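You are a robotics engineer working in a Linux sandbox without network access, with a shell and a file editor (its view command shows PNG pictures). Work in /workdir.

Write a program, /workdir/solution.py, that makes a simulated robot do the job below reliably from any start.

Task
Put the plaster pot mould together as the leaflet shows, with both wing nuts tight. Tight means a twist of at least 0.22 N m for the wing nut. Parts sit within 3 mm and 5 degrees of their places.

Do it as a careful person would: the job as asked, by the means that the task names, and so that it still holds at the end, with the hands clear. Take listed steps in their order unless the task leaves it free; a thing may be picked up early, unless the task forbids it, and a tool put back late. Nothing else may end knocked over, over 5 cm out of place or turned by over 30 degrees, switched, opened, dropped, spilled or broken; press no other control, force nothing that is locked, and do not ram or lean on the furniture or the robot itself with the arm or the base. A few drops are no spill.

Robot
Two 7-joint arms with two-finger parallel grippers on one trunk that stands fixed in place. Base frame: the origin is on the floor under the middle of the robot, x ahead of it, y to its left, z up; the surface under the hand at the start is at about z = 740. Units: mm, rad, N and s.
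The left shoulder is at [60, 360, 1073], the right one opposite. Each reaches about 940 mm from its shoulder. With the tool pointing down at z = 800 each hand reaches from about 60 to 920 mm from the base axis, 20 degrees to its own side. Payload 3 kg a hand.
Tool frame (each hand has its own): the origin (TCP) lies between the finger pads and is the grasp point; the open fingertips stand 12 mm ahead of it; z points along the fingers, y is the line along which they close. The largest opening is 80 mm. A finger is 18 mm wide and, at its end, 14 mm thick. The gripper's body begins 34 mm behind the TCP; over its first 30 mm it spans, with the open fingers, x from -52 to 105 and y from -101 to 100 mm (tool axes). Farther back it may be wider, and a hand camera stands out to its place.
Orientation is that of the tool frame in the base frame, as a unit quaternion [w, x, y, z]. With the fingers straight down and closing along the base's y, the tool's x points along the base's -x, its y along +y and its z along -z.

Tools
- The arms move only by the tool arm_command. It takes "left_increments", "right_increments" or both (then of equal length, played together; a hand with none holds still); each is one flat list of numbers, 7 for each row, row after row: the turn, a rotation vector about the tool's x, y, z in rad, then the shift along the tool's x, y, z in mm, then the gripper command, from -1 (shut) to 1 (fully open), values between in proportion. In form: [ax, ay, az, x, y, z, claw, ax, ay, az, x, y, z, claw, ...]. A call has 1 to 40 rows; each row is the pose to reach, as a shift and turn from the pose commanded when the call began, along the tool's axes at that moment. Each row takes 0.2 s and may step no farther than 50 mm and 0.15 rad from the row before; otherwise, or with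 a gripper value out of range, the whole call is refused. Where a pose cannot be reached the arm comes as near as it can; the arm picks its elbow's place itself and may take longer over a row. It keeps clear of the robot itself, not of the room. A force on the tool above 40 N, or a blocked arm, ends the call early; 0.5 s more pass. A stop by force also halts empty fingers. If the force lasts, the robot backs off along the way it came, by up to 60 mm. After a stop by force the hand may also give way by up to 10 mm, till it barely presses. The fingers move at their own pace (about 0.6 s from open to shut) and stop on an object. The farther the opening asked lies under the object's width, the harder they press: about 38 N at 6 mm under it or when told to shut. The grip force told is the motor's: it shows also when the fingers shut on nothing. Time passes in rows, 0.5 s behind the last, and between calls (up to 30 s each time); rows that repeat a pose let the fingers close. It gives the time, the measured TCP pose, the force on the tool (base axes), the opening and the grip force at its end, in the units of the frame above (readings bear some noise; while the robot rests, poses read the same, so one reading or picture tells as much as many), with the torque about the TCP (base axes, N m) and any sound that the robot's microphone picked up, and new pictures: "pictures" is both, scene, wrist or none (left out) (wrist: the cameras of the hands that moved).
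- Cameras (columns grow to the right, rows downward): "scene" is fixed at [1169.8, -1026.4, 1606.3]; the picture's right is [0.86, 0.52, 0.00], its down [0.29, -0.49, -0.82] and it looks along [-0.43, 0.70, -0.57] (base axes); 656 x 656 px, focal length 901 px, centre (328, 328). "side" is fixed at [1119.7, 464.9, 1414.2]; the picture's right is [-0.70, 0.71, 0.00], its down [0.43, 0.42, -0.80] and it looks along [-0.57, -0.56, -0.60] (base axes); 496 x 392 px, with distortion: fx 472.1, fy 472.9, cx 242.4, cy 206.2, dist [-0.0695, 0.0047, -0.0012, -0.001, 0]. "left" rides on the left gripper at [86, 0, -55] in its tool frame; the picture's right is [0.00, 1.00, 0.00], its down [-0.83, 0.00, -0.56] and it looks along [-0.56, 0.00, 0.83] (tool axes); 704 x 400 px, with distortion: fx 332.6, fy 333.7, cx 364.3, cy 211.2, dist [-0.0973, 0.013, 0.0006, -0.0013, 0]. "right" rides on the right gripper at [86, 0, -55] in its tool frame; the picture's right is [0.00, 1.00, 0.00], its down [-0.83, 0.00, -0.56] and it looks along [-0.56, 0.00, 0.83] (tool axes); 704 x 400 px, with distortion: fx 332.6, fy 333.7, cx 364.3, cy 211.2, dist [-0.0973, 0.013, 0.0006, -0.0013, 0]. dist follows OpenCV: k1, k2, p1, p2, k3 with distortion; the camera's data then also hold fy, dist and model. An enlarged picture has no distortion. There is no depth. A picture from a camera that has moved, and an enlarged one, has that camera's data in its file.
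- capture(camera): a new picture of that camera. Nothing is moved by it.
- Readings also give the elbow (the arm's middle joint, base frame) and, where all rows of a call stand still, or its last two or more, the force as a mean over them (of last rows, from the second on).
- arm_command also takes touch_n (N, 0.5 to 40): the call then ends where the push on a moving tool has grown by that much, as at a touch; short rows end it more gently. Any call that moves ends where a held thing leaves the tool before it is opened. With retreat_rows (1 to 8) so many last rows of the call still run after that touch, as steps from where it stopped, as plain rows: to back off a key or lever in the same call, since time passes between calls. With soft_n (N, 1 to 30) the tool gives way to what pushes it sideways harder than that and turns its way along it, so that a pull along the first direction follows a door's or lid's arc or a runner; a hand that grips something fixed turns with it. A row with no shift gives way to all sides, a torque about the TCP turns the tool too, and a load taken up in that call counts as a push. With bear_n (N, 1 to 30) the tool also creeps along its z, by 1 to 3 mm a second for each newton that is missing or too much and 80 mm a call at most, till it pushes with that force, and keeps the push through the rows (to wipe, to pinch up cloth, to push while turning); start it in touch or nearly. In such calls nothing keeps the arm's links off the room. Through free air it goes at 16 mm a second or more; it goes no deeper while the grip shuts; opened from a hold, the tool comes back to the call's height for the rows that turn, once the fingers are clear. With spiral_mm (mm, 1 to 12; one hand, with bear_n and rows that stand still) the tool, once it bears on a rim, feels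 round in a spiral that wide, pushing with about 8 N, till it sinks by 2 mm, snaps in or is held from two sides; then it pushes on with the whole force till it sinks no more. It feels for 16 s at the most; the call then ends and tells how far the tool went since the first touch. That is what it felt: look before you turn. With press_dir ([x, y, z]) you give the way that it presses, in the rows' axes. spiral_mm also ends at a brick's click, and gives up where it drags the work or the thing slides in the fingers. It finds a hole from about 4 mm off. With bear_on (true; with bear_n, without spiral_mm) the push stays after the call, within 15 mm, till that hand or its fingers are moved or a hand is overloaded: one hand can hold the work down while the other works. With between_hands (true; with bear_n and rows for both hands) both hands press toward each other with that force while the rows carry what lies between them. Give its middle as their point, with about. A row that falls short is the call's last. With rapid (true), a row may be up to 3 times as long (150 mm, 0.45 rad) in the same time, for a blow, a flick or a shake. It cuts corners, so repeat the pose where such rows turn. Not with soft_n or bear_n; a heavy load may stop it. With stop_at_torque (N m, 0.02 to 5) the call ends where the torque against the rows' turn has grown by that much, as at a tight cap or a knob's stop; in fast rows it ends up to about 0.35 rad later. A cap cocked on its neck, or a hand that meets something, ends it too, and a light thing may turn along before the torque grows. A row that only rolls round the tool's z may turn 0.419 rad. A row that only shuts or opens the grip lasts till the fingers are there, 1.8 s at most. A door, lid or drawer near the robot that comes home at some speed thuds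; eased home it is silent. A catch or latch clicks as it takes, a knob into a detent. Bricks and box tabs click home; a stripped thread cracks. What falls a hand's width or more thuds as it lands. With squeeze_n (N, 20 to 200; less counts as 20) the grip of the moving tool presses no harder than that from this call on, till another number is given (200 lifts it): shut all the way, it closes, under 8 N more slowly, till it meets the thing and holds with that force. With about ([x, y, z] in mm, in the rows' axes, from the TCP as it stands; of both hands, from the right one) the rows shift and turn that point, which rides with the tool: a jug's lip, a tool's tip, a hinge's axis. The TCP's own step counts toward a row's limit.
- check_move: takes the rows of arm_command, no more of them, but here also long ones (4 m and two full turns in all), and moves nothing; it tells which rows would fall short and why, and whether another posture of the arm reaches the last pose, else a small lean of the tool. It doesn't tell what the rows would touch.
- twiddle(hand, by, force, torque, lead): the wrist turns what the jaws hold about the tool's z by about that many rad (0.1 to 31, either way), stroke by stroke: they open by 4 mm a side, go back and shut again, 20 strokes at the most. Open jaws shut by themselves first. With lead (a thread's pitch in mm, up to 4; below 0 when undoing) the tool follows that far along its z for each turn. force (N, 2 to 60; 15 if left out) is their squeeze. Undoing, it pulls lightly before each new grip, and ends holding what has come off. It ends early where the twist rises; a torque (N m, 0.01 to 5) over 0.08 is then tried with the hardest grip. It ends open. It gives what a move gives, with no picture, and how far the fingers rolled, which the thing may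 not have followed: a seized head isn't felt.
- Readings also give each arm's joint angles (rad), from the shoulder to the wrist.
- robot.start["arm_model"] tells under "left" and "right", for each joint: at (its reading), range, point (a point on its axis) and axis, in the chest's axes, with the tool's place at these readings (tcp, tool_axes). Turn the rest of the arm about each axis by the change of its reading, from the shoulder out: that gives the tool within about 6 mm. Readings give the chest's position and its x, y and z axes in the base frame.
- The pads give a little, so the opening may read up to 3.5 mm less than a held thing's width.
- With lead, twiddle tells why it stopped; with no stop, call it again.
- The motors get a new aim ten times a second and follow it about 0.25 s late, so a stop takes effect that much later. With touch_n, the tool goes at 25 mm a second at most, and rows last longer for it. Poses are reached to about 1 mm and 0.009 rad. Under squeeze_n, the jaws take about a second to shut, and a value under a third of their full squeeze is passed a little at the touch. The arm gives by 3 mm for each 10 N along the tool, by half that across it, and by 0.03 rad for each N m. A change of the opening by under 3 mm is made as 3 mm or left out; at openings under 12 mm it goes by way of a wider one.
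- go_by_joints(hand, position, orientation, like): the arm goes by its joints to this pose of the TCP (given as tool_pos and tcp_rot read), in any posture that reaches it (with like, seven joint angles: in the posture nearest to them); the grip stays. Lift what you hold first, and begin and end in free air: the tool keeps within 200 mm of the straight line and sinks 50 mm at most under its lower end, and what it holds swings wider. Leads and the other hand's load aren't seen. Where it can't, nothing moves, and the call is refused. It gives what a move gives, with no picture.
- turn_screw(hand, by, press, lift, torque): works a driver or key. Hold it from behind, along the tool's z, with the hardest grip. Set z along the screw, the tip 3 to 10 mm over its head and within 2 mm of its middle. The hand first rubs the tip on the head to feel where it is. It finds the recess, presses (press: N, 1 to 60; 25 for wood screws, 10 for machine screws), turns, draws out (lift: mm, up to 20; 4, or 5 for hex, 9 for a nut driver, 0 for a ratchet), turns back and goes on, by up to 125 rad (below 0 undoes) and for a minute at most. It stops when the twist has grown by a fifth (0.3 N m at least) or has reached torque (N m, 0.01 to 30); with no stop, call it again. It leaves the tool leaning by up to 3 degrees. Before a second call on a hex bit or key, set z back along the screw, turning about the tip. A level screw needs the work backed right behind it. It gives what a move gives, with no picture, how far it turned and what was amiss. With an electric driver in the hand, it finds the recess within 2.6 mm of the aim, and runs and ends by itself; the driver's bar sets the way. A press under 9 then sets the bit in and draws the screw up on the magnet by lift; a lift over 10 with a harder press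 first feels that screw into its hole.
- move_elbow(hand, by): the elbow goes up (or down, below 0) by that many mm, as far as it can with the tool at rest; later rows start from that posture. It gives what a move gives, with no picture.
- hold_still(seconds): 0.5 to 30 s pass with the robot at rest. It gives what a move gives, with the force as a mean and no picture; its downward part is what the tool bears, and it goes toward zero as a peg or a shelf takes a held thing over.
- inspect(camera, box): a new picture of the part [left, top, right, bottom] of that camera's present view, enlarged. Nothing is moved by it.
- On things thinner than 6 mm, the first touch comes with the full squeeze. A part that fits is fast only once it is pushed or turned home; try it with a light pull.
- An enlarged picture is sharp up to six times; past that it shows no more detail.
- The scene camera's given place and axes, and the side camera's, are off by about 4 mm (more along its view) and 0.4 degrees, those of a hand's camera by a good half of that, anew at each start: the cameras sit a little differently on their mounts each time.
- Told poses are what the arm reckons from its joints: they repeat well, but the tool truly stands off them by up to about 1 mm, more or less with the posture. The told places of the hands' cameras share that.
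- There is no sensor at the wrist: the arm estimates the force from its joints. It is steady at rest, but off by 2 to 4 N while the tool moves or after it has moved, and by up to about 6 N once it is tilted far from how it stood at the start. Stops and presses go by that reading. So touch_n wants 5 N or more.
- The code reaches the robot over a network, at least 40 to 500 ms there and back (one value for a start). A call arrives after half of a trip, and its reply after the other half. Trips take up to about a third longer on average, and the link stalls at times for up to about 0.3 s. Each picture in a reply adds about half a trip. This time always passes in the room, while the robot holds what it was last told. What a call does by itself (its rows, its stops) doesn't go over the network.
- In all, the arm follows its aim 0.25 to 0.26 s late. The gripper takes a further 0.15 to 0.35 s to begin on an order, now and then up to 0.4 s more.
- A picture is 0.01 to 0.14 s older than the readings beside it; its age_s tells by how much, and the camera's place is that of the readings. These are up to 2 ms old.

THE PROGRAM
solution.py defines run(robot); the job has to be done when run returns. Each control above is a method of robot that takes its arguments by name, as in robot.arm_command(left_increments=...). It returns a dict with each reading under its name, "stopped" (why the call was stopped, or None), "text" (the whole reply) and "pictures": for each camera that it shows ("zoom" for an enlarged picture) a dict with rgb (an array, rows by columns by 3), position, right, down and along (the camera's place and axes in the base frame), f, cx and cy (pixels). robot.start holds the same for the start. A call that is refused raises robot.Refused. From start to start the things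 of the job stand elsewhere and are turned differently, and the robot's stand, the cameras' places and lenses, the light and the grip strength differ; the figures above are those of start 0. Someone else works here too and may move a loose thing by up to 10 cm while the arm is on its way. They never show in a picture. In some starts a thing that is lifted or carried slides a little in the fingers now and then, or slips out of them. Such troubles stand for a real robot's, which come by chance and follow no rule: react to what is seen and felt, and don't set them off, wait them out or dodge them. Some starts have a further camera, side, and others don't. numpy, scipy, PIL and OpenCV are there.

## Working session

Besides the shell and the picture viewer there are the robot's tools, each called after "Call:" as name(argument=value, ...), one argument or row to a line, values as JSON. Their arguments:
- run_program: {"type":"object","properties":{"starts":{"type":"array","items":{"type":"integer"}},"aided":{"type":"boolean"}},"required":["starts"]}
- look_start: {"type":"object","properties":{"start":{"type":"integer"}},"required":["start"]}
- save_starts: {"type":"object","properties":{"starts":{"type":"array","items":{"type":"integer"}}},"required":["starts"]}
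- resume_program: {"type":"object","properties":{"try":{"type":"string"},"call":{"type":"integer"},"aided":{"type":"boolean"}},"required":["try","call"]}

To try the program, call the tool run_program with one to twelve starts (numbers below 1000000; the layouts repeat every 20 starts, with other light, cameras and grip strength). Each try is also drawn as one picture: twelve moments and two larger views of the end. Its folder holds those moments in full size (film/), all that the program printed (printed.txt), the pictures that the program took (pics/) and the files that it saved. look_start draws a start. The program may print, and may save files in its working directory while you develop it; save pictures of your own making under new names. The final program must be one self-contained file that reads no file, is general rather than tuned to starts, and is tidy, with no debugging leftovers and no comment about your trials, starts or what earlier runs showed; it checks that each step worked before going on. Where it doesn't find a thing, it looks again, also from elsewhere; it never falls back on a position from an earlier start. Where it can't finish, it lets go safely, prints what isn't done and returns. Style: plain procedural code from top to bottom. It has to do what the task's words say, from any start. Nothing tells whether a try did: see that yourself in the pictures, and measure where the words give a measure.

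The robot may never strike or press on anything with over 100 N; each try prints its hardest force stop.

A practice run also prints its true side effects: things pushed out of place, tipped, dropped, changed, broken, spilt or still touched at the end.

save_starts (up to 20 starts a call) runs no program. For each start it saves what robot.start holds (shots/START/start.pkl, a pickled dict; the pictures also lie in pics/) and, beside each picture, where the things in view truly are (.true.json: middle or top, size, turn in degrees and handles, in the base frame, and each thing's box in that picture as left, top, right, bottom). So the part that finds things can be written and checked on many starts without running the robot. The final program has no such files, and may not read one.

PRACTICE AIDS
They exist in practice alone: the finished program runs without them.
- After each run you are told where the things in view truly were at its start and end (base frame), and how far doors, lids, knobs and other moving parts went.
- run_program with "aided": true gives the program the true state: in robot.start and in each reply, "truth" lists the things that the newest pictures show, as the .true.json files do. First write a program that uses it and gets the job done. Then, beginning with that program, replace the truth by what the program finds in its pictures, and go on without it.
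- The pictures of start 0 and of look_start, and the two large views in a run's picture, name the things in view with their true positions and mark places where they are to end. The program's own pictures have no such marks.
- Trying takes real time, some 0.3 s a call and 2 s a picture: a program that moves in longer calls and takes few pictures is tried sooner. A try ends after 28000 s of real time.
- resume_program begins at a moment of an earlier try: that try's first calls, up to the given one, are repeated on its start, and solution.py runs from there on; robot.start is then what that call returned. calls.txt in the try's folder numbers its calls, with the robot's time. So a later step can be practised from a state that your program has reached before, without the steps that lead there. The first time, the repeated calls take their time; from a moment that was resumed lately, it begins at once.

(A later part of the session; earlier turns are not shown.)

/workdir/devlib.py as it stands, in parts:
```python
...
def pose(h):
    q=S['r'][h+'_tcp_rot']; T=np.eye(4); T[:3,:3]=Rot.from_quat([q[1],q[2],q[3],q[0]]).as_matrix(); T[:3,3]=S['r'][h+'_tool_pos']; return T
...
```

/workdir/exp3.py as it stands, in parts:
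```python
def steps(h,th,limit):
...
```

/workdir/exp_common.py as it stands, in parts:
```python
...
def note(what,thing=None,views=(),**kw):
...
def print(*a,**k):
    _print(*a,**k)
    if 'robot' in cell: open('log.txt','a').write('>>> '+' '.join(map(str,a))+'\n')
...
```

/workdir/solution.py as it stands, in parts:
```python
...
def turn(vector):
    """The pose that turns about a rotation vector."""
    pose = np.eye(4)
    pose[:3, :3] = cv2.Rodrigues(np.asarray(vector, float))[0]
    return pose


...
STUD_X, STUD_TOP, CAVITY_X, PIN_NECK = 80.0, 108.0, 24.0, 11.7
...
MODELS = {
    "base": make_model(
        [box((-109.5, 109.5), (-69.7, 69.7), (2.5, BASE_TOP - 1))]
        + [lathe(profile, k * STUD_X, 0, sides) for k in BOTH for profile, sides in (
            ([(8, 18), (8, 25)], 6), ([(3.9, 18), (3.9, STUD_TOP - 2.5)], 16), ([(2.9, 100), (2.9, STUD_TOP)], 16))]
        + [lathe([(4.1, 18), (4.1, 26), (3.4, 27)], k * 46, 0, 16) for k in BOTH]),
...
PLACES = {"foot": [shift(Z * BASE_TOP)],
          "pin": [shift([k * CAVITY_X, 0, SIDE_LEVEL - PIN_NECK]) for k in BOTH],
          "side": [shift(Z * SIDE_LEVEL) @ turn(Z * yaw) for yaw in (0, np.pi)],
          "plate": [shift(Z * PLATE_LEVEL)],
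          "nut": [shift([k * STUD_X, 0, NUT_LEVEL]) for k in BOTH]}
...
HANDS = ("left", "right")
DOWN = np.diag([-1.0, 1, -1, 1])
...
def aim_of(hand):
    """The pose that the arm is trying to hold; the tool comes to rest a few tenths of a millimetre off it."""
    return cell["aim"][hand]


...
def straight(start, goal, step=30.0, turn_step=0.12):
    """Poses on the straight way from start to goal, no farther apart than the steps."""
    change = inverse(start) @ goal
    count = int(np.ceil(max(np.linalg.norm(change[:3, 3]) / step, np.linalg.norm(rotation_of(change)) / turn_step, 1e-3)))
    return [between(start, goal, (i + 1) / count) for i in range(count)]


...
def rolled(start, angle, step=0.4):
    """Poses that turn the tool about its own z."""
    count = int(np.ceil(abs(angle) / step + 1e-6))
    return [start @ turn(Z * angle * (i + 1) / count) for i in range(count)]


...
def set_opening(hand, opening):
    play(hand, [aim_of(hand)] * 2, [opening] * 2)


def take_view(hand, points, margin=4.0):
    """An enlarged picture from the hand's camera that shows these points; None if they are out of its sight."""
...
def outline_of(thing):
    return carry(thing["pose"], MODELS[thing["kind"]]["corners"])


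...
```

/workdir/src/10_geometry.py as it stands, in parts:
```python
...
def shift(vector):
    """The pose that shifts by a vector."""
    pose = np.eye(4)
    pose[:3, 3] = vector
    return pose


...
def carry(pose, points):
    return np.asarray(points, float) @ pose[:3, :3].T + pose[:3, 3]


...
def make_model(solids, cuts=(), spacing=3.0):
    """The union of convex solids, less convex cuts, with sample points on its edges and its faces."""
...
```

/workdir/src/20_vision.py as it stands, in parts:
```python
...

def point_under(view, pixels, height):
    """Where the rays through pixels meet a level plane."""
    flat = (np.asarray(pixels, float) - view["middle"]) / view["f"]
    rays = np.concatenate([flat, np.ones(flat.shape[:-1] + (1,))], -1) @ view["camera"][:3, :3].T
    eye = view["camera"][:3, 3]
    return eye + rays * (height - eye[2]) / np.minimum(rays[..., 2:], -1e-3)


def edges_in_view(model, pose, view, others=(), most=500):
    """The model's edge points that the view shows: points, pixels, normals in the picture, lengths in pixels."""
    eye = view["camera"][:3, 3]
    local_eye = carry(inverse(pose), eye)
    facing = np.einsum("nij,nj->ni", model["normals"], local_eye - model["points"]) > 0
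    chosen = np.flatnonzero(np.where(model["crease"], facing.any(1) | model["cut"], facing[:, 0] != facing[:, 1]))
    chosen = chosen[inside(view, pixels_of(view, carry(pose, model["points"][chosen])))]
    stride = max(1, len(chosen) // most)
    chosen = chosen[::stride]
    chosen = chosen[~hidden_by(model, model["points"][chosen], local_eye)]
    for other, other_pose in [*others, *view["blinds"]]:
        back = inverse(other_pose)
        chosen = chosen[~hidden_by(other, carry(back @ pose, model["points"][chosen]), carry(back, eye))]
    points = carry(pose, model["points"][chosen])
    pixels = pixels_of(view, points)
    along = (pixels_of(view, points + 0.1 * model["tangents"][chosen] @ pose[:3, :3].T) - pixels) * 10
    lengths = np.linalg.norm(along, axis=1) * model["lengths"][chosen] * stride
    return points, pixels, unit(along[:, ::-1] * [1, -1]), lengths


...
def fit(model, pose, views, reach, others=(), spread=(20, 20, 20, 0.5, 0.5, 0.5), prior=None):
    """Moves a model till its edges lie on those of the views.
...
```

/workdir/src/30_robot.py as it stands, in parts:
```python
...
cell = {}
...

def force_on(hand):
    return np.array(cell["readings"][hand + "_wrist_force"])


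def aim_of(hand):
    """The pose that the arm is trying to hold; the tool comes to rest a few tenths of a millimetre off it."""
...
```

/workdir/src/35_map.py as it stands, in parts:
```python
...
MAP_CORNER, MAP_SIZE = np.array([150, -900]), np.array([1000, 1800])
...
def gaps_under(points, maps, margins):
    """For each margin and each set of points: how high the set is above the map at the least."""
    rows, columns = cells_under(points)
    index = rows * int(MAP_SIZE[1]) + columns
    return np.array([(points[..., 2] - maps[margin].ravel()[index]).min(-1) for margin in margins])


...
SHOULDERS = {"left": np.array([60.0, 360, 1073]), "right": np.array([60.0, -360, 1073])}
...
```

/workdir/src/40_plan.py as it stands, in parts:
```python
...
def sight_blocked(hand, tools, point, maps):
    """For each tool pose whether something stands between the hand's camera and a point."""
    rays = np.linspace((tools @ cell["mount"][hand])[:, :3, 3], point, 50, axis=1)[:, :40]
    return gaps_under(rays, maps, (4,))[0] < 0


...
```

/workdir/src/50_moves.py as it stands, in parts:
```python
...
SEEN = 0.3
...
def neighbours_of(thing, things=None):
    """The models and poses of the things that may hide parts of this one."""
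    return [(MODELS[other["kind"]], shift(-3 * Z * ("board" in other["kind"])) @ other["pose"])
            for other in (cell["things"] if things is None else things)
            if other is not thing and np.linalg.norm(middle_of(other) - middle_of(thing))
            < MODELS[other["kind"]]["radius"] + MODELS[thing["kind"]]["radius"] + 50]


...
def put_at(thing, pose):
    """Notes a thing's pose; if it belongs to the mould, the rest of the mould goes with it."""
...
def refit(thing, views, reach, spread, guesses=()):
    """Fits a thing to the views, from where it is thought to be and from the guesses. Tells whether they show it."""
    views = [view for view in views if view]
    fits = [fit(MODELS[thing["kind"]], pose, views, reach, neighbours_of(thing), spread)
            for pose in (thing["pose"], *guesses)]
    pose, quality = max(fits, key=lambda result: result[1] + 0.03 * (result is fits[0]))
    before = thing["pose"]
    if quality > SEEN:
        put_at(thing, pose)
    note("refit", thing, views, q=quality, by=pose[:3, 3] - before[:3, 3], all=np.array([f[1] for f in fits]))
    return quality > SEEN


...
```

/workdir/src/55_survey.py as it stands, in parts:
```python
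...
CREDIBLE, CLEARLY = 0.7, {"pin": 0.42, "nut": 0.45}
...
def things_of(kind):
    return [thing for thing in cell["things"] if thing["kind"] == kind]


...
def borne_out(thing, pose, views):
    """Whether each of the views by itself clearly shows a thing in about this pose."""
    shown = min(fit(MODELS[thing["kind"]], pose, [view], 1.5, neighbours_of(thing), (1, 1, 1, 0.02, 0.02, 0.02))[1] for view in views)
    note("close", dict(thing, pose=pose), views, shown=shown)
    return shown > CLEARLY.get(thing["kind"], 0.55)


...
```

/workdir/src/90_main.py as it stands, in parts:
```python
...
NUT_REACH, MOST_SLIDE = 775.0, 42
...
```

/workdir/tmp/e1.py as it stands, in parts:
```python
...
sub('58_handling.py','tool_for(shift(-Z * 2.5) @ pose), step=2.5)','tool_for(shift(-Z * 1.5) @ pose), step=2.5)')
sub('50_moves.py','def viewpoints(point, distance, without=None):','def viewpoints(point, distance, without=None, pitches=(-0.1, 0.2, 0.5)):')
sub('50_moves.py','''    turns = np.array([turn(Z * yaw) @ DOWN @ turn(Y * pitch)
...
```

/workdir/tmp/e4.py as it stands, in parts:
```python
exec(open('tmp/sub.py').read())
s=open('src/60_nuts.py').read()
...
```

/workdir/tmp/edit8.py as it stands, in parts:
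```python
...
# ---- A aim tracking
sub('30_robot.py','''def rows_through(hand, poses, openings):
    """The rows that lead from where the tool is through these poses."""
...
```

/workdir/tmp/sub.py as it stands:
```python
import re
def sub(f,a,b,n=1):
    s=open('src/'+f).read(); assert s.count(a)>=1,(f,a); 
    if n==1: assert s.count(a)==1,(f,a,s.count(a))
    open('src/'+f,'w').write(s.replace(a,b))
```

```bash
cd /workdir && cat src/60_nuts.py src/90_main.py
```

```text
# ---------------------------------------------------------------- the wing nuts

PITCH, THREAD_START, NUT_GRIP = 1.25, 7.5, 14.8

# The twist to tighten to, in N m; it is well over the 0.22 asked for, because the arm only estimates it.
FIRM = 0.32

# A nut is spun by its wings with the fingers loosely round its boss, so that the arm can't drag the mould. It is
# tightened with them shut on its boss, since loose fingers snap back under load. For each of these grips: how far
# from square the hand takes it, and how far from square the fingers meet the wings; the opening asked, and expected.
SPINNING = {"lead": 0.25, "bearing": 0.77, "asked": 24.0, "width": 24.0}
CLAMPING = {"lead": 0.5, "bearing": 0.5, "asked": 0.0, "width": 17.0}
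WINGS_FREE = 56.0

# The opening at which the pads only just hold a nut, so that it can centre itself on the stud.
LIGHT_GRIP = 15.5


def height_of(nut):
    """How high a nut on its stud is above the plate."""
    return nut["place"][2, 3] - NUT_LEVEL


def note_on_stud(nut, pose):
    """Takes a nut's height and turn from a pose, and the rest from its stud."""
    seen = inverse(cell["base"]["pose"]) @ pose
    nut["place"] = shift([np.sign(seen[0, 3]) * STUD_X, 0, seen[2, 3]]) @ turn(Z * yaw_of(seen))
    nut["pose"] = cell["base"]["pose"] @ nut["place"]


def found_on_stud(nut, view):
    """Fits a nut on its stud to a view, if need be at any height and turn. Tells whether the view shows it there."""
    views, stud = [view] if view else [], shift(-Z * height_of(nut)) @ nut["pose"]
    expected = [nut["pose"] @ turn(Z * lag) for lag in (0, -0.25, 0.25)]
    anyhow = [stud @ shift(Z * height) @ turn(Z * k * np.pi / 12) for height in (1, 4, 7, 10) for k in range(12)]
    fits = []
    for guesses in (expected, anyhow):
        fits += [fit(MODELS["nut"], guess, views, 2.5, spread=(0.3, 0.3, 2, 0.01, 0.01, 0.15)) for guess in guesses]
        pose, quality = max(fits, key=lambda result: result[1])
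        if quality > 0.5:
            break
    note("nut", dict(nut, pose=pose), views, q=quality, n=len(fits), high=pose[2, 3] - stud[2, 3],
         off=pose[:2, 3] - nut["pose"][:2, 3], lag=wrapped(yaw_of(pose) - yaw_of(nut["pose"]), np.pi))
    if quality < 0.4 or np.linalg.norm(pose[:2, 3] - stud[:2, 3]) > 2.5:
        return False
    note_on_stud(nut, pose)
    return True


def is_on_stud(nut):
    """Looks whether a nut that was put on a stud is still there; if not, it counts as loose again."""
    if "place" in nut and not any(found_on_stud(nut, view) for view in views_of(nut)):
        del nut["place"]
    return "place" in nut


def see_nut(hand, nut):
    """Measures the height and the turn of a nut on its stud, and where the mould now stands."""
    view = take_view(hand, carry(nut["pose"], box((-36, 36), (-36, 36), (-8, 22))))
    if not refit_mould([view], moves=[turn_about(nut["pose"][:3, 3], -Z * spin) for spin in (0.05, 0.1, 0.17, 0.25)]):
        raise Setback("the mould is no longer where it was")
    if not found_on_stud(nut, view):
        raise Setback("a wing nut isn't to be seen on its stud")
    # The mould follows the fingers, so they keep to one axis rather than to each new sighting.
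    if "axis" not in nut or np.linalg.norm(nut["axis"] - nut["pose"][:2, 3]) > 2.5:
        nut["axis"] = nut["pose"][:2, 3].copy()


def room_to_turn(hand, tools, way=1):
    """About how far the wrist can turn a nut on (way 1) or back (way -1) from each of these tool poses."""
    return way * HANDED[hand] * rolls_for(hand, tools) + 2.5


def stroke_start(hand, nut, grip, way=1):
    """The tool pose across a nut's boss, a little short of its wings, from which the wrist has room for half a turn."""
    level = nut["pose"][2, 3] + NUT_GRIP - min(height_of(nut), 0)
    tools = [shift([*nut.get("axis", nut["pose"][:2, 3]), level]) @ turn(Z * yaw) @ DOWN
             for yaw in yaw_of(nut["pose"]) - way * grip["lead"] + np.array([0, np.pi])]
    return tools[np.abs(room_to_turn(hand, tools, way) - 3.8).argmin()]


def regrip(hand, nut, grip, way=1):
    """Opens the fingers clear of a nut's wings, turns back round it and takes this grip on its boss."""
    start = stroke_start(hand, nut, grip, way)
    back = np.subtract(*room_to_turn(hand, [aim_of(hand), start]))
    poses = [aim_of(hand)] * 2 + [*straight(aim_of(hand), start @ turn(-Z * back)), *rolled(start @ turn(-Z * back), back), start]
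    stopped = play(hand, poses + [start] * 2, [WINGS_FREE] * len(poses) + [grip["asked"]] * 2)
    if stopped or abs(opening_of(hand) - grip["width"]) > 4:
        note("regrip", hand=hand)
        raise Setback("the fingers missed the wing nut")


def turn_nut(hand, nut, grip, angle, step, sink=0.0, **options):
    """Turns a nut that is in this grip on, or back, by so much at most, pressing on it with an aim that is lower by sink.

    Gives the reason for a stop, if there was one.
    """
    way, start = np.sign(angle), yaw_of(tool_pose(hand) @ DOWN)
    slack = max(grip["bearing"] + way * wrapped(start - yaw_of(nut["pose"]), np.pi), 0)
    roll = min(abs(angle) + slack, room_to_turn(hand, [tool_pose(hand)], way)[0])
    *poses, last = rolled(aim_of(hand), way * roll, step)
    stopped = play(hand, [shift(-Z * sink) @ pose for pose in poses] + [last], **options)
    turned = way * max(roll / 2 + wrapped(way * (start - yaw_of(tool_pose(hand) @ DOWN)) - roll / 2) - slack, 0)
    note_on_stud(nut, shift(-Z * PITCH * turned / (2 * np.pi)) @ nut["pose"] @ turn(-Z * turned))
    note("stroke", hand=hand, turned=turned, high=height_of(nut), s=stopped and stopped[-40:], e=tool_pose(hand)[:2, 3] - nut["axis"])
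    return stopped


def twist_let_go(hand):
    """Opens the fingers and gives the twist that they bore; while the arm rests, the error of its estimate stays the same."""
    loaded = cell["readings"][hand + "_wrist_torque"][2]
    set_opening(hand, WINGS_FREE)
    return loaded - cell["readings"][hand + "_wrist_torque"][2]


def start_thread(hand, place):
    """Eases the held nut onto the tip of a stud in a light grip, and gives it its first turn."""
    nut, spins = cell["load"], spins_of(place, 24)
    place = spins[np.abs(room_to_turn(hand, [tool_for(cell["base"]["pose"] @ spin) for spin in spins]) - 4.7).argmin()]
    bring_over(hand, place, first=True)
    for _ in range(3):
        bring_over(hand, place)
        if np.linalg.norm((nut["pose"] - cell["base"]["pose"] @ place)[:2, 3]) < 0.8:
            break
    there = cell["base"]["pose"] @ place
    set_opening(hand, LIGHT_GRIP)
    settle_at(hand, tool_for(there @ shift(APPROACHES["nut"][2])))
    if glide(hand, tool_for(there @ shift(-Z * 0.5)), step=0.5, rest=2):
        raise Setback("a wing nut doesn't go onto its stud")
    note("drop", nut, hand=hand, off=(nut["pose"] - there)[:3, 3])
    cell["load"], nut["hand"] = None, hand
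    for opening in (LIGHT_GRIP + 3.5, SPINNING["asked"]):
        set_opening(hand, opening)
    note_on_stud(nut, there)
    nut["axis"] = nut["pose"][:2, 3].copy()
    turn_nut(hand, nut, SPINNING, 1.0, 0.12)
    turn_nut(hand, nut, SPINNING, 3.0, 0.25)


def run_down(nut, leave=0.6):
    """Turns a nut down its stud till it is so high above the plate, and sees that it follows."""
    hand, stalls, expected = nut["hand"], 0, height_of(nut)
    see_nut(hand, nut)
    if height_of(nut) < expected - 4:
        del nut["place"]
        raise Setback("a wing nut has slipped past its thread")
    while height_of(nut) > leave + 0.15:
        before = height_of(nut)
        for _ in range(1 if before > 6 else 3):
            left = (height_of(nut) - leave) / PITCH * 2 * np.pi
            if left > 0.5:
                regrip(hand, nut, SPINNING)
                if turn_nut(hand, nut, SPINNING, min(left, np.pi), 0.4):
                    raise Setback("a wing nut jams on its stud")
        expected = height_of(nut)
        see_nut(hand, nut)
        stalls = stalls + 1 if height_of(nut) - expected > max(0.45, 0.6 * (before - expected)) else 0
        if stalls > 2:
            raise Setback("a wing nut doesn't run down its stud")


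def reach_nut(nut, grip):
    """Brings the open fingers down round a nut on its stud."""
    hand = nut["hand"]
    nut.pop("axis", None)
    travel(hand, shift(Z * 28) @ stroke_start(hand, nut, grip), WINGS_FREE)
    see_nut(hand, nut)
    settle_at(hand, shift(Z * 22) @ stroke_start(hand, nut, grip))
    if press_to(hand, stroke_start(hand, nut, grip), step=5) > 2.5:
        raise Setback("the fingers don't get round the wing nut")
    del nut["axis"]


def tighten(nut, undo=0.0):
    """Turns a nut on till it resists firmly, and back again by undo. Gives how far it turned on."""
    hand, turned, near = nut["hand"], 0.0, True
    reach_nut(nut, CLAMPING)
    try:
        see_nut(hand, nut)
        for _ in range(30):
            regrip(hand, nut, CLAMPING)
            before, heading = yaw_of(nut["place"]), yaw_of(cell["base"]["pose"])
            angle, limit = (0.2, 2.5 * FIRM) if near else (0.8, 0.8 * FIRM)
            stopped = turn_nut(hand, nut, CLAMPING, angle, 0.04, stop_at_torque=limit)
            twist = twist_let_go(hand)
            see_nut(hand, nut)
            gained, spun = wrapped(before - yaw_of(nut["place"]), np.pi), wrapped(heading - yaw_of(cell["base"]["pose"]))
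            turned, near = turned + gained, stopped or twist > FIRM / 3 or gained < angle - 0.07
            note("tighten", hand=hand, stop=bool(stopped), twist=twist, turned=turned, spun=spun)
            if twist > FIRM or spun > 0.05:
                break
        else:
            raise Setback("a wing nut doesn't get tight")
        if undo:
            regrip(hand, nut, CLAMPING, -1)
            turn_nut(hand, nut, CLAMPING, -undo, 0.1)
            see_nut(hand, nut)
        return turned
    finally:
        draw_off(hand, WINGS_FREE)


def unscrew(nut):
    """Turns a nut back till it is off its thread; while it is tight, the hand holds the mould down with it."""
    hand = nut["hand"]
    reach_nut(nut, CLAMPING)
    try:
        see_nut(hand, nut)
        regrip(hand, nut, CLAMPING, -1)
        turn_nut(hand, nut, CLAMPING, -2.0, 0.05, sink=4)
        spare = 3
        for _ in range(20):
            see_nut(hand, nut)
            spare -= height_of(nut) > THREAD_START - 1.1
            if spare < 0:
                return
            regrip(hand, nut, SPINNING, -1)
            if turn_nut(hand, nut, SPINNING, -np.pi, 0.4):
                break
        raise Setback("a wing nut doesn't come up its stud")
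    finally:
        draw_off(hand, WINGS_FREE)


# ---------------------------------------------------------------- the job

NUT_REACH, MOST_SLIDE = 775.0, 42


def slide_base(distance):
    """Slides the base along its own length by a bare stud, by this distance or as far as there is room."""
    base, ahead, rim = cell["base"], np.sign(distance), MODELS["base"]["skin"]
    way, rim = ahead * base["pose"][:3, 0], carry(base["pose"], rim[rim[:, 0] * ahead >= 0])
    around = {7: cv2.dilate(heights_of(apart_from(base)), np.ones((15, 15)))}
    pull = max(pull for pull in range(0, int(abs(distance)) + 1, 3) if not pull or gaps_under(rim + pull * way, around, (7,))[0] > -1)
    if pull < 9:
        return
    end = -ahead if any("place" in nut and nut["place"][0, 3] * ahead > 0 for nut in things_of("nut")) else ahead
    stud = carry(base["pose"], [end * STUD_X, 0, STUD_TOP + (7 if "place" in things_of("plate")[0] else -14)])
    tools = np.array([shift(stud) @ turn(Z * (yaw_of(base["pose"]) + k * QUARTER)) @ DOWN for k in range(4)])
    maps = height_maps(without=base)
    costs = np.array([effort_of(hand, tools) + crowding_of(hand, tools, np.full(4, 8), maps, 12)
                      + crowding_of(hand, shift(pull * way) @ tools, np.full(4, 8), maps, 12) for hand in HANDS])
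    if np.isinf(costs).all():
        return
    side, best = np.unravel_index(costs.argmin(), costs.shape)
    hand, tool = HANDS[side], tools[best]
    travel(hand, shift(Z * 45) @ tool, 32)
    if press_to(hand, tool, step=5) < 2.5:
        set_opening(hand, 0)
        note("stud", hand=hand, pull=pull)
        if opening_of(hand) > 3:
            start = tool_pose(hand)
            glide(hand, shift(pull * way) @ start, step=4, touch_n=25)
            put_at(base, tool_pose(hand) @ inverse(start) @ base["pose"])
    draw_off(hand, 32)
    locate(base)


def draw_base_near():
    """Slides the base toward the robot, if its far stud is at the end of both arms' reach."""
    pose = cell["base"]["pose"]
    near = -np.sign(pose[0, 0])
    reaches = {pull: min(np.linalg.norm((carry(pose, X * near * (pull - STUD_X)) - shoulder)[:2]) for shoulder in SHOULDERS.values())
               for pull in range(0, MOST_SLIDE + 1, 3)}
    slide_base(near * min(reaches, key=lambda pull: max(reaches[pull], NUT_REACH)))


def make_room(part):
    """Gets a part that offers no grip where it lies into the open, or else the mould away from it."""
    drag, seen = plan_drag(part), carry(inverse(cell["base"]["pose"]), middle_of(part))
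    if drag:
        drag_clear(part, *drag)
    elif 0 < distance_to(MODELS["base"], seen[None] * [1, 1, 0] + 10 * Z)[0] < 50:
        slide_base(-np.sign(seen[0]) * MOST_SLIDE)
    else:
        raise Setback(f"there is no way to get at the {part['kind']}")


def free_goals(kind):
    """The places on the base that still lack a part of this kind, in each turn in which it may sit there."""
    taken = [carry(part["place"], MODELS[kind]["centre"])[:2] for part in things_of(kind) if "place" in part]
    free = [place for place in PLACES[kind]
            if all(np.linalg.norm(carry(place, MODELS[kind]["centre"])[:2] - spot) > 10 for spot in taken)]
    if kind == "nut":
        return [like for place in free for like in spins_of(shift(Z * THREAD_START) @ place, 24)]
    return [like for place in free for like in likenesses(kind, place)]


def recover():
    """After a setback: puts a part that is still held back where it came from, and measures the large things anew."""
    hand = cell["busy"]
    if cell["load"]:
        glide(hand, shift(Z * 15) @ aim_of(hand), step=3, touch_n=15)
        set_down(hand, cell["move"]["start"])
    locate(cell["base"])
    for part in things_of("foot") + things_of("side") + things_of("plate"):
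        if "place" not in part:
            locate(part)


def persist(step, *arguments):
    """Does a step, again and again with a recovery after each setback, till it tells that it is done."""
    troubled = False
    for _ in range(10):
        try:
            checkpoint(step, arguments)
            if troubled:
                recover()
                troubled = False
            if step(*arguments):
                return
        except (Setback, cell["robot"].Refused) as setback:
            print(f"Trying again: {setback}.")
            troubled = True
    raise Unfinished("it went wrong too often")


def advance(part):
    """Moves a part once, to its place or on toward it. Tells whether it now is in its place."""
    locate(part)
    places = free_goals(part["kind"])
    there = min(places, key=lambda place: misplacement(part, place))
    if part["kind"] != "nut" and misplacement(part, there) < 1.5 and sits_right(part, there):
        return True
    move = plan_move(part, [cell["base"]["pose"] @ place for place in places])
    if not move:
        make_room(part)
        return False
    note("plan " + xdesc(move))
    hand, place = move["hand"], inverse(cell["base"]["pose"]) @ move["end"]
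    part.setdefault("home", move["start"])
    take(part, move)
    if not move["final"]:
        set_down(hand, move["end"])
        return False
    if part["kind"] == "nut":
        start_thread(hand, place)
        return True
    seat(hand, place)
    let_go(hand)
    return sits_right(part, place)


def on_base(part):
    return (np.abs(carry(inverse(cell["base"]["pose"]), middle_of(part))[:2]) < MODELS["base"]["high"][:2]).all()


def put_aside(part):
    """Moves a part once, off the mould to a free place on the table. Tells whether it was off already."""
    if part["kind"] == "nut" and is_on_stud(part):
        unscrew(part)
        del part["place"]
    else:
        part.pop("place", None)
        locate(part)
    if not on_base(part):
        return True
    goals = [standing(part["kind"], 0 * X, place, yaw)
             for place in free_places(part, height_maps(part)) for yaw in np.arange(12) * np.pi / 6]
    move = plan_move(part, goals or [part["home"]])
    if not move:
        make_room(part)
        return False
    note("aside " + xdesc(move))
    take(part, move)
    set_down(move["hand"], move["end"])
    return False


def check_mould():
    """Looks from above whether the pins and the topmost parts are still in place; if not, they count as loose again."""
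    base = cell["base"]
    seated = [part for kind in PLACES for part in things_of(kind) if "place" in part and kind != "nut"]
    doubtful = [part for part in seated if part["kind"] in ("pin", seated[-1]["kind"])]
    for distance in (200, 240):
        hand, tools = viewpoints(carry(base["pose"], Z * 60), distance, pitches=(0.55,))
        for tool in tools:
            travel(hand, tool, 80)
            refit_mould([take_view(hand, outline_of(base))])
            doubtful = [part for part in doubtful if not borne_out(part, part["pose"], [take_view(hand, outline_of(part), 14)])]
            if not doubtful:
                return True
        locate(base)
    for part in doubtful:
        print(f"A {part['kind']} has left its place.")
        del part["place"]
    return True


def screw_on(nut):
    """Puts a nut on a stud and runs it down to just above the plate. Tells whether it is there."""
    if is_on_stud(nut):
        reach_nut(nut, SPINNING)
    elif not advance(nut):
        return False
    try:
        run_down(nut)
    finally:
        draw_off(nut["hand"], WINGS_FREE)
    return True


def tighten_both():
    """Tightens the nuts in turn till one turns no further. Each levers the plate against the other, so one is eased at first."""
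    first, second = things_of("nut")
    tighten(second, undo=1.4)
    tighten(first)
    return any(tighten(nut) < 0.3 for nut in [second, first] * 3)


def assemble():
    """Does the leaflet's steps in order and checks each; the later parts come off again if one leaves its place."""
    order = list(PLACES)
    for _ in range(20):
        lacking = [kind for kind in order for part in things_of(kind) if "place" not in part]
        if lacking:
            cell["tight"] = False
            for kind in order[:order.index(lacking[0]):-1]:
                for part in filter(on_base, things_of(kind)):
                    persist(put_aside, part)
            for part in things_of(lacking[0]):
                if "place" not in part:
                    persist(screw_on if part["kind"] == "nut" else advance, part)
        elif not cell["tight"]:
            persist(tighten_both)
            cell["tight"] = True
        else:
            return
        persist(check_mould)
    raise Unfinished("the parts don't stay in their places")


def retire():
    """Lets go of whatever is held where it can't fall, and takes the hand away."""
    hand = cell["busy"]
    for step in (lambda: cell["load"] and set_down(hand, cell["move"]["start"]),
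                 lambda: cell["load"] and let_go(hand),
                 lambda: hand and travel(hand, PARKED[hand], 80)):
        try:
            step()
        except (Setback, cell["robot"].Refused) as setback:
            print(f"While clearing the hands: {setback}.")


def run(robot):
    cell.update(robot=robot, readings=dict(robot.start), opening={hand: 80 for hand in HANDS}, busy="right", load=None,
                things=[], grips={}, moulds={}, tint={}, clutter=np.full(MAP_SIZE, 1015, np.float32), headroom=16,
                tight=False)
    cell.update(mount={hand: told_mount(hand) for hand in HANDS}, aim={hand: tool_pose(hand) for hand in HANDS})
    try:
        survey()
        locate(cell["base"])
        draw_base_near()
        assemble()
    except (Unfinished, Setback, robot.Refused) as trouble:
        print(f"Stopped, because {trouble}.")
    retire()
    left = [f"putting on a {kind}" for kind in PLACES for _ in PLACES[kind][sum("place" in part for part in things_of(kind)):]]
    left += ["tightening the wing nuts"] * (not cell["tight"])
    print(f"Not done: {', '.join(left)}." if left else "The mould is put together and both wing nuts are tight.")
```

```bash
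cd /workdir && mkdir -p old/src_ctx13 && cp src/*.py old/src_ctx13/ && python3 - <<'E'
exec(open('tmp/sub.py').read())
sub('60_nuts.py','''# The opening at which the pads only just hold a nut, so that it can centre itself on the stud.
LIGHT_GRIP = 15.5
''','''# An opening just under the width of a nut's boss: the pads still hold it, and can let it go in small steps.
LAST_HOLD = 15.5
''')
sub('60_nuts.py','"""Eases the held nut onto the tip of a stud in a light grip, and gives it its first turn."""','"""Eases the held nut onto the tip of a stud, and gives it its first turn."""')
sub('60_nuts.py','set_opening(hand, LIGHT_GRIP)','set_opening(hand, LAST_HOLD)')
sub('60_nuts.py','(LIGHT_GRIP + 3.5,','(LAST_HOLD + 3.5,')
sub('50_moves.py','''    before = thing["pose"]
    if quality > SEEN:
        put_at(thing, pose)
    note("refit", thing, views, q=quality, by=pose[:3, 3] - before[:3, 3], all=np.array([f[1] for f in fits]))
''','''    note("refit", dict(thing, pose=pose, others=neighbours_of(thing)), views, q=quality, by=(pose - thing["pose"])[:3, 3])
    if quality > SEEN:
        put_at(thing, pose)
''')
E
cat > final.py <<'E'
"""Builds solution.py without the development calls."""
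import ast,glob,re
text=''.join(open(f).read() for f in sorted(glob.glob('src/*.py')))
drop=set()
for n in ast.walk(ast.parse(text)):
    if isinstance(n,ast.Expr) and isinstance(n.value,ast.Call) and getattr(n.value.func,'id','') in('note','checkpoint'):
        drop|=set(range(n.lineno,n.end_lineno+1))
text=''.join(l for i,l in enumerate(text.splitlines(True),1) if i not in drop)
tree=ast.parse(text); open('solution.py','w').write(text)
import builtins
loads=[n.id for n in ast.walk(tree) if isinstance(n,ast.Name) and isinstance(n.ctx,ast.Load)]
stores={n.id for n in ast.walk(tree) if isinstance(n,ast.Name) and isinstance(n.ctx,ast.Store)}|{n.name for n in ast.walk(tree) if isinstance(n,(ast.FunctionDef,ast.ClassDef,ast.ExceptHandler))}|{n.arg for n in ast.walk(tree) if isinstance(n,ast.arg)}|{(n.asname or n.name) for n in ast.walk(tree) if isinstance(n,ast.alias)}
print('undefined',set(loads)-stores-set(dir(builtins)))
print('never used',{s for s in stores if s and s not in loads and s not in('_','run')})
for f in tree.body:
    if isinstance(f,ast.FunctionDef):
        st={n.id for n in ast.walk(f) if isinstance(n,ast.Name) and isinstance(n.ctx,ast.Store)}|{n.arg for n in ast.walk(f) if isinstance(n,ast.arg)}
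        ld={n.id for n in ast.walk(f) if isinstance(n,ast.Name) and isinstance(n.ctx,ast.Load)}
        if st-ld-{'_'}: print('unused in',f.name,st-ld-{'_'})
print(len(text.splitlines()),'lines; longest',max(map(len,text.splitlines())))
E
python3 final.py; grep -n "note(\|checkpoint\|xdesc\|truth\|open(" solution.py; awk 'length>130' solution.py | wc -l; awk 'length>120' solution.py | wc -l; sed -n 80,140p exp_common.py
```

```text
undefined set()
never used {'force_on', 'point_under'}
2015 lines; longest 136
5
32
    ok=_within(hand,tools); cell['calls']+=1
    if not ok: note('unreachable %s %s'%(hand,tools[-1][:3,3]))
    return ok
_print=print
def print(*a,**k):
    _print(*a,**k)
    if 'robot' in cell: open('log.txt','a').write('>>> '+' '.join(map(str,a))+'\n')
def checkpoint(step,args):
    if cell['load']: return
    r=cell['robot'].hold_still(seconds=0.5) if 0 else None
    st={k:v for k,v in cell.items() if k not in('robot','readings','moulds','grips','clutter','things','base','watch')}
    st['things']=[{k:v for k,v in t.items() if k not in('mapped','cells','tops')} for t in cell['things']]; st['clutter']=cell['clutter'].astype(np.float16)
    st['lens']={h:{k:v for k,v in cell['robot'].start['pictures'][h].items()} for h in HANDS}
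    note('checkpoint %s'%step.__name__,calls=cell['calls']); pickle.dump(st,open('state%03d.pkl'%cell['n'],'wb'))

def probe(hand):
    cell['probes']=cell.get('probes',0)+1
    if cell['probes']<3: return
    tz=lambda: cell['readings'][hand+'_wrist_torque'][2]; y0=yaw_of(tool_pose(hand)@DOWN); tr=[(0,tz())]
    for k in range(8):
        t=tool_pose(hand)@turn(Z*.012); play(hand,[t]*4); tr.append((y0-yaw_of(tool_pose(hand)@DOWN),tz()))
        if tz()-tr[0][1]>.45: break
    note('probe '+' '.join('%.3f:%.2f'%x for x in tr))

def xwatch(truth):
    b=[t for t in truth if t['name']=='mould base']; seen=cell.setdefault('watch',{})
    B=cell['base']['pose']
    for t in truth:
        k=NAMES.get(t['name'])
        if not k: continue
        p=carry(inverse(B),t['centre'])
        if abs(p[0])<110 and abs(p[1])<40:
            key=k+('' if k in('base','foot','plate') else '%+d'%np.sign(p[1 if k=='side' else 0])); v=(*t['centre'],t['tilt'])
            if key not in seen or np.abs(np.subtract(v,seen[key])).max()>(1.5 if k!='nut' else 5):
                seen[key]=v; open('log.txt','a').write('   TRUE t%.0f %s %s rel %s\n'%(cell['readings']['t'],key,v,p.round(1)))
def xload(robot,f):
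    st=pickle.load(open(f,'rb')); lens=st.pop('lens'); cell.update(st); cell.update(robot=robot,readings=dict(robot.start),grips={},moulds={},clutter=st['clutter'].astype(np.float32)); cell['base']=things_of('base')[0]
    robot.start['pictures']=lens; cell['readings'].update(robot.hold_still(seconds=.5))
```

```bash
cd /workdir && python3 - <<'E'
exec(open('tmp/sub.py').read())
a='''def force_on(hand):
    return np.array(cell["readings"][hand + "_wrist_force"])


'''
sub('30_robot.py',a,'')
s=open('src/20_vision.py').read(); i=s.index('def point_under'); j=s.index('def edges_in_view'); b=s[i:j]
sub('20_vision.py',b,'')
open('exp_common.py','a').write('\n'+a+b)
E
python3 final.py; awk 'length>124 {print FILENAME":"FNR": "$0}' src/*.py | grep -v "note("
```

```text
undefined set()
never used set()
2003 lines; longest 136
src/10_geometry.py:197:     return make_model(*([carry(pose, corners) for model, pose in parts for corners in model[key]] for key in ("pieces", "cuts")))
src/20_vision.py:63:     offsets = np.arange(-reach, reach + 1) + np.where(peak, (after - before) / (4 * here - 2 * before - 2 * after + 1e-6), 0)
src/35_map.py:48:     return tuple((points[..., k] - np.float32(MAP_CORNER[k] - 0.5)).astype(np.int32).clip(0, MAP_SIZE[k] - 1) for k in range(2))
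src/37_search.py:73:     """Points on a resting thing: on the edges it shows from above, just ahead along them, in its colour, not in its colour."""
src/37_search.py:75:     above = {"camera": shift([600, 0, 3000]) @ DOWN, "f": 2260, "middle": np.full(2, 500), "size": np.full(2, 1000), "blinds": []}
src/37_search.py:128:     hiding = [thing for thing in known if not loose or thing["kind"] in (*PLACES, "leaflet") and not any(thing is b for b in bearers)]
src/40_plan.py:150:                 costs[side, station, some] += 2 * sight_blocked(HANDS[side], tools[station, some], poses[station, :3, 3] + 15 * Z, maps)
src/55_survey.py:82:     shown = min(fit(MODELS[thing["kind"]], pose, [view], 1.5, neighbours_of(thing), (1, 1, 1, 0.02, 0.02, 0.02))[1] for view in views)
src/55_survey.py:127:             if merit > 0.8 * CREDIBLE and len(tried) < 3 and all(np.linalg.norm(pose[:3, 3] - place) > 25 for place in tried):
src/60_nuts.py:88:     poses = [aim_of(hand)] * 2 + [*straight(aim_of(hand), start @ turn(-Z * back)), *rolled(start @ turn(-Z * back), back), start]
src/60_nuts.py:112:     """Opens the fingers and gives the twist that they bore; while the arm rests, the error of its estimate stays the same."""
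src/90_main.py:13:     pull = max(pull for pull in range(0, int(abs(distance)) + 1, 3) if not pull or gaps_under(rim + pull * way, around, (7,))[0] > -1)
src/90_main.py:42:     reaches = {pull: min(np.linalg.norm((carry(pose, X * near * (pull - STUD_X)) - shoulder)[:2]) for shoulder in SHOULDERS.values())
src/90_main.py:159:             doubtful = [part for part in doubtful if not borne_out(part, part["pose"], [take_view(hand, outline_of(part), 14)])]
src/90_main.py:183:     """Tightens the nuts in turn till one turns no further. Each levers the plate against the other, so one is eased at first."""
src/90_main.py:237:     left = [f"putting on a {kind}" for kind in PLACES for _ in PLACES[kind][sum("place" in part for part in things_of(kind)):]]
```

```bash
cd /workdir && python3 - <<'E'
exec(open('tmp/sub.py').read())
sub('10_geometry.py','''    return make_model(*([carry(pose, corners) for model, pose in parts for corners in model[key]] for key in ("pieces", "cuts")))''',
'''    return make_model(*([carry(pose, corners) for model, pose in parts for corners in model[key]]
                        for key in ("pieces", "cuts")))''')
sub('20_vision.py','''    offsets = np.arange(-reach, reach + 1) + np.where(peak, (after - before) / (4 * here - 2 * before - 2 * after + 1e-6), 0)''',
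'''    fractions = (after - before) / (4 * here - 2 * before - 2 * after + 1e-6)
    offsets = np.arange(-reach, reach + 1) + np.where(peak, fractions, 0)''')
sub('35_map.py','''    return tuple((points[..., k] - np.float32(MAP_CORNER[k] - 0.5)).astype(np.int32).clip(0, MAP_SIZE[k] - 1) for k in range(2))''',
'''    return tuple((points[..., k] - np.float32(MAP_CORNER[k] - 0.5)).astype(np.int32).clip(0, MAP_SIZE[k] - 1)
                 for k in range(2))''')
sub('37_search.py','''"""Points on a resting thing: on the edges it shows from above, just ahead along them, in its colour, not in its colour."""''',
'''"""Points on a resting thing: on the edges it shows from above, just ahead along them, in its colour, not in it."""''')
sub('37_search.py','''    above = {"camera": shift([600, 0, 3000]) @ DOWN, "f": 2260, "middle": np.full(2, 500), "size": np.full(2, 1000), "blinds": []}''',
'''    above = {"camera": shift([600, 0, 3000]) @ DOWN, "f": 2260, "middle": np.full(2, 500), "size": np.full(2, 1000),
             "blinds": []}''')
sub('37_search.py','''    hiding = [thing for thing in known if not loose or thing["kind"] in (*PLACES, "leaflet") and not any(thing is b for b in bearers)]''',
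'''    hiding = [thing for thing in known
              if not loose or thing["kind"] in (*PLACES, "leaflet") and not any(thing is bearer for bearer in bearers)]''')
sub('40_plan.py','''                costs[side, station, some] += 2 * sight_blocked(HANDS[side], tools[station, some], poses[station, :3, 3] + 15 * Z, maps)''',
'''                middle = poses[station, :3, 3] + 15 * Z
                costs[side, station, some] += 2 * sight_blocked(HANDS[side], tools[station, some], middle, maps)''')
sub('55_survey.py','''    shown = min(fit(MODELS[thing["kind"]], pose, [view], 1.5, neighbours_of(thing), (1, 1, 1, 0.02, 0.02, 0.02))[1] for view in views)''',
'''    shown = min(fit(MODELS[thing["kind"]], pose, [view], 1.5, neighbours_of(thing), (1, 1, 1, 0.02, 0.02, 0.02))[1]
                for view in views)''')
sub('55_survey.py','''            if merit > 0.8 * CREDIBLE and len(tried) < 3 and all(np.linalg.norm(pose[:3, 3] - place) > 25 for place in tried):''',
'''            untried = all(np.linalg.norm(pose[:3, 3] - place) > 25 for place in tried)
            if merit > 0.8 * CREDIBLE and len(tried) < 3 and untried:''')
sub('60_nuts.py','''    poses = [aim_of(hand)] * 2 + [*straight(aim_of(hand), start @ turn(-Z * back)), *rolled(start @ turn(-Z * back), back), start]''',
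'''    unturned = start @ turn(-Z * back)
    poses = [aim_of(hand)] * 2 + [*straight(aim_of(hand), unturned), *rolled(unturned, back), start]''')
sub('60_nuts.py','''"""Opens the fingers and gives the twist that they bore; while the arm rests, the error of its estimate stays the same."""''',
'''"""Opens the fingers and gives the twist that they bore; while the arm rests, its estimate's error stays the same."""''')
sub('90_main.py','''    pull = max(pull for pull in range(0, int(abs(distance)) + 1, 3) if not pull or gaps_under(rim + pull * way, around, (7,))[0] > -1)''',
'''    pull = max(pull for pull in range(0, int(abs(distance)) + 1, 3)
               if not pull or gaps_under(rim + pull * way, around, (7,))[0] > -1)''')
sub('90_main.py','''    reaches = {pull: min(np.linalg.norm((carry(pose, X * near * (pull - STUD_X)) - shoulder)[:2]) for shoulder in SHOULDERS.values())
               for pull in range(0, MOST_SLIDE + 1, 3)}''',
'''    studs = {pull: carry(pose, X * near * (pull - STUD_X)) for pull in range(0, MOST_SLIDE + 1, 3)}
    reaches = {pull: min(np.linalg.norm((stud - shoulder)[:2]) for shoulder in SHOULDERS.values())
               for pull, stud in studs.items()}''')
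sub('90_main.py','''            doubtful = [part for part in doubtful if not borne_out(part, part["pose"], [take_view(hand, outline_of(part), 14)])]''',
'''            doubtful = [part for part in doubtful
                        if not borne_out(part, part["pose"], [take_view(hand, outline_of(part), 14)])]''')
sub('90_main.py','''    """Tightens the nuts in turn till one turns no further. Each levers the plate against the other, so one is eased at first."""''',
'''    """Tightens the nuts in turn till one turns no further.

    Each levers the plate against the other, so one of them is eased again at first.
    """''')
sub('90_main.py','''    left = [f"putting on a {kind}" for kind in PLACES for _ in PLACES[kind][sum("place" in part for part in things_of(kind)):]]
''','''    placed = {kind: sum("place" in part for part in things_of(kind)) for kind in PLACES}
    left = [f"putting on a {kind}" for kind in PLACES for _ in PLACES[kind][placed[kind]:]]
''')
E
python3 final.py; python3 -c "import solution" && cp solution.py old/final_v1.py
```

```text
undefined set()
never used set()
2019 lines; longest 124
```

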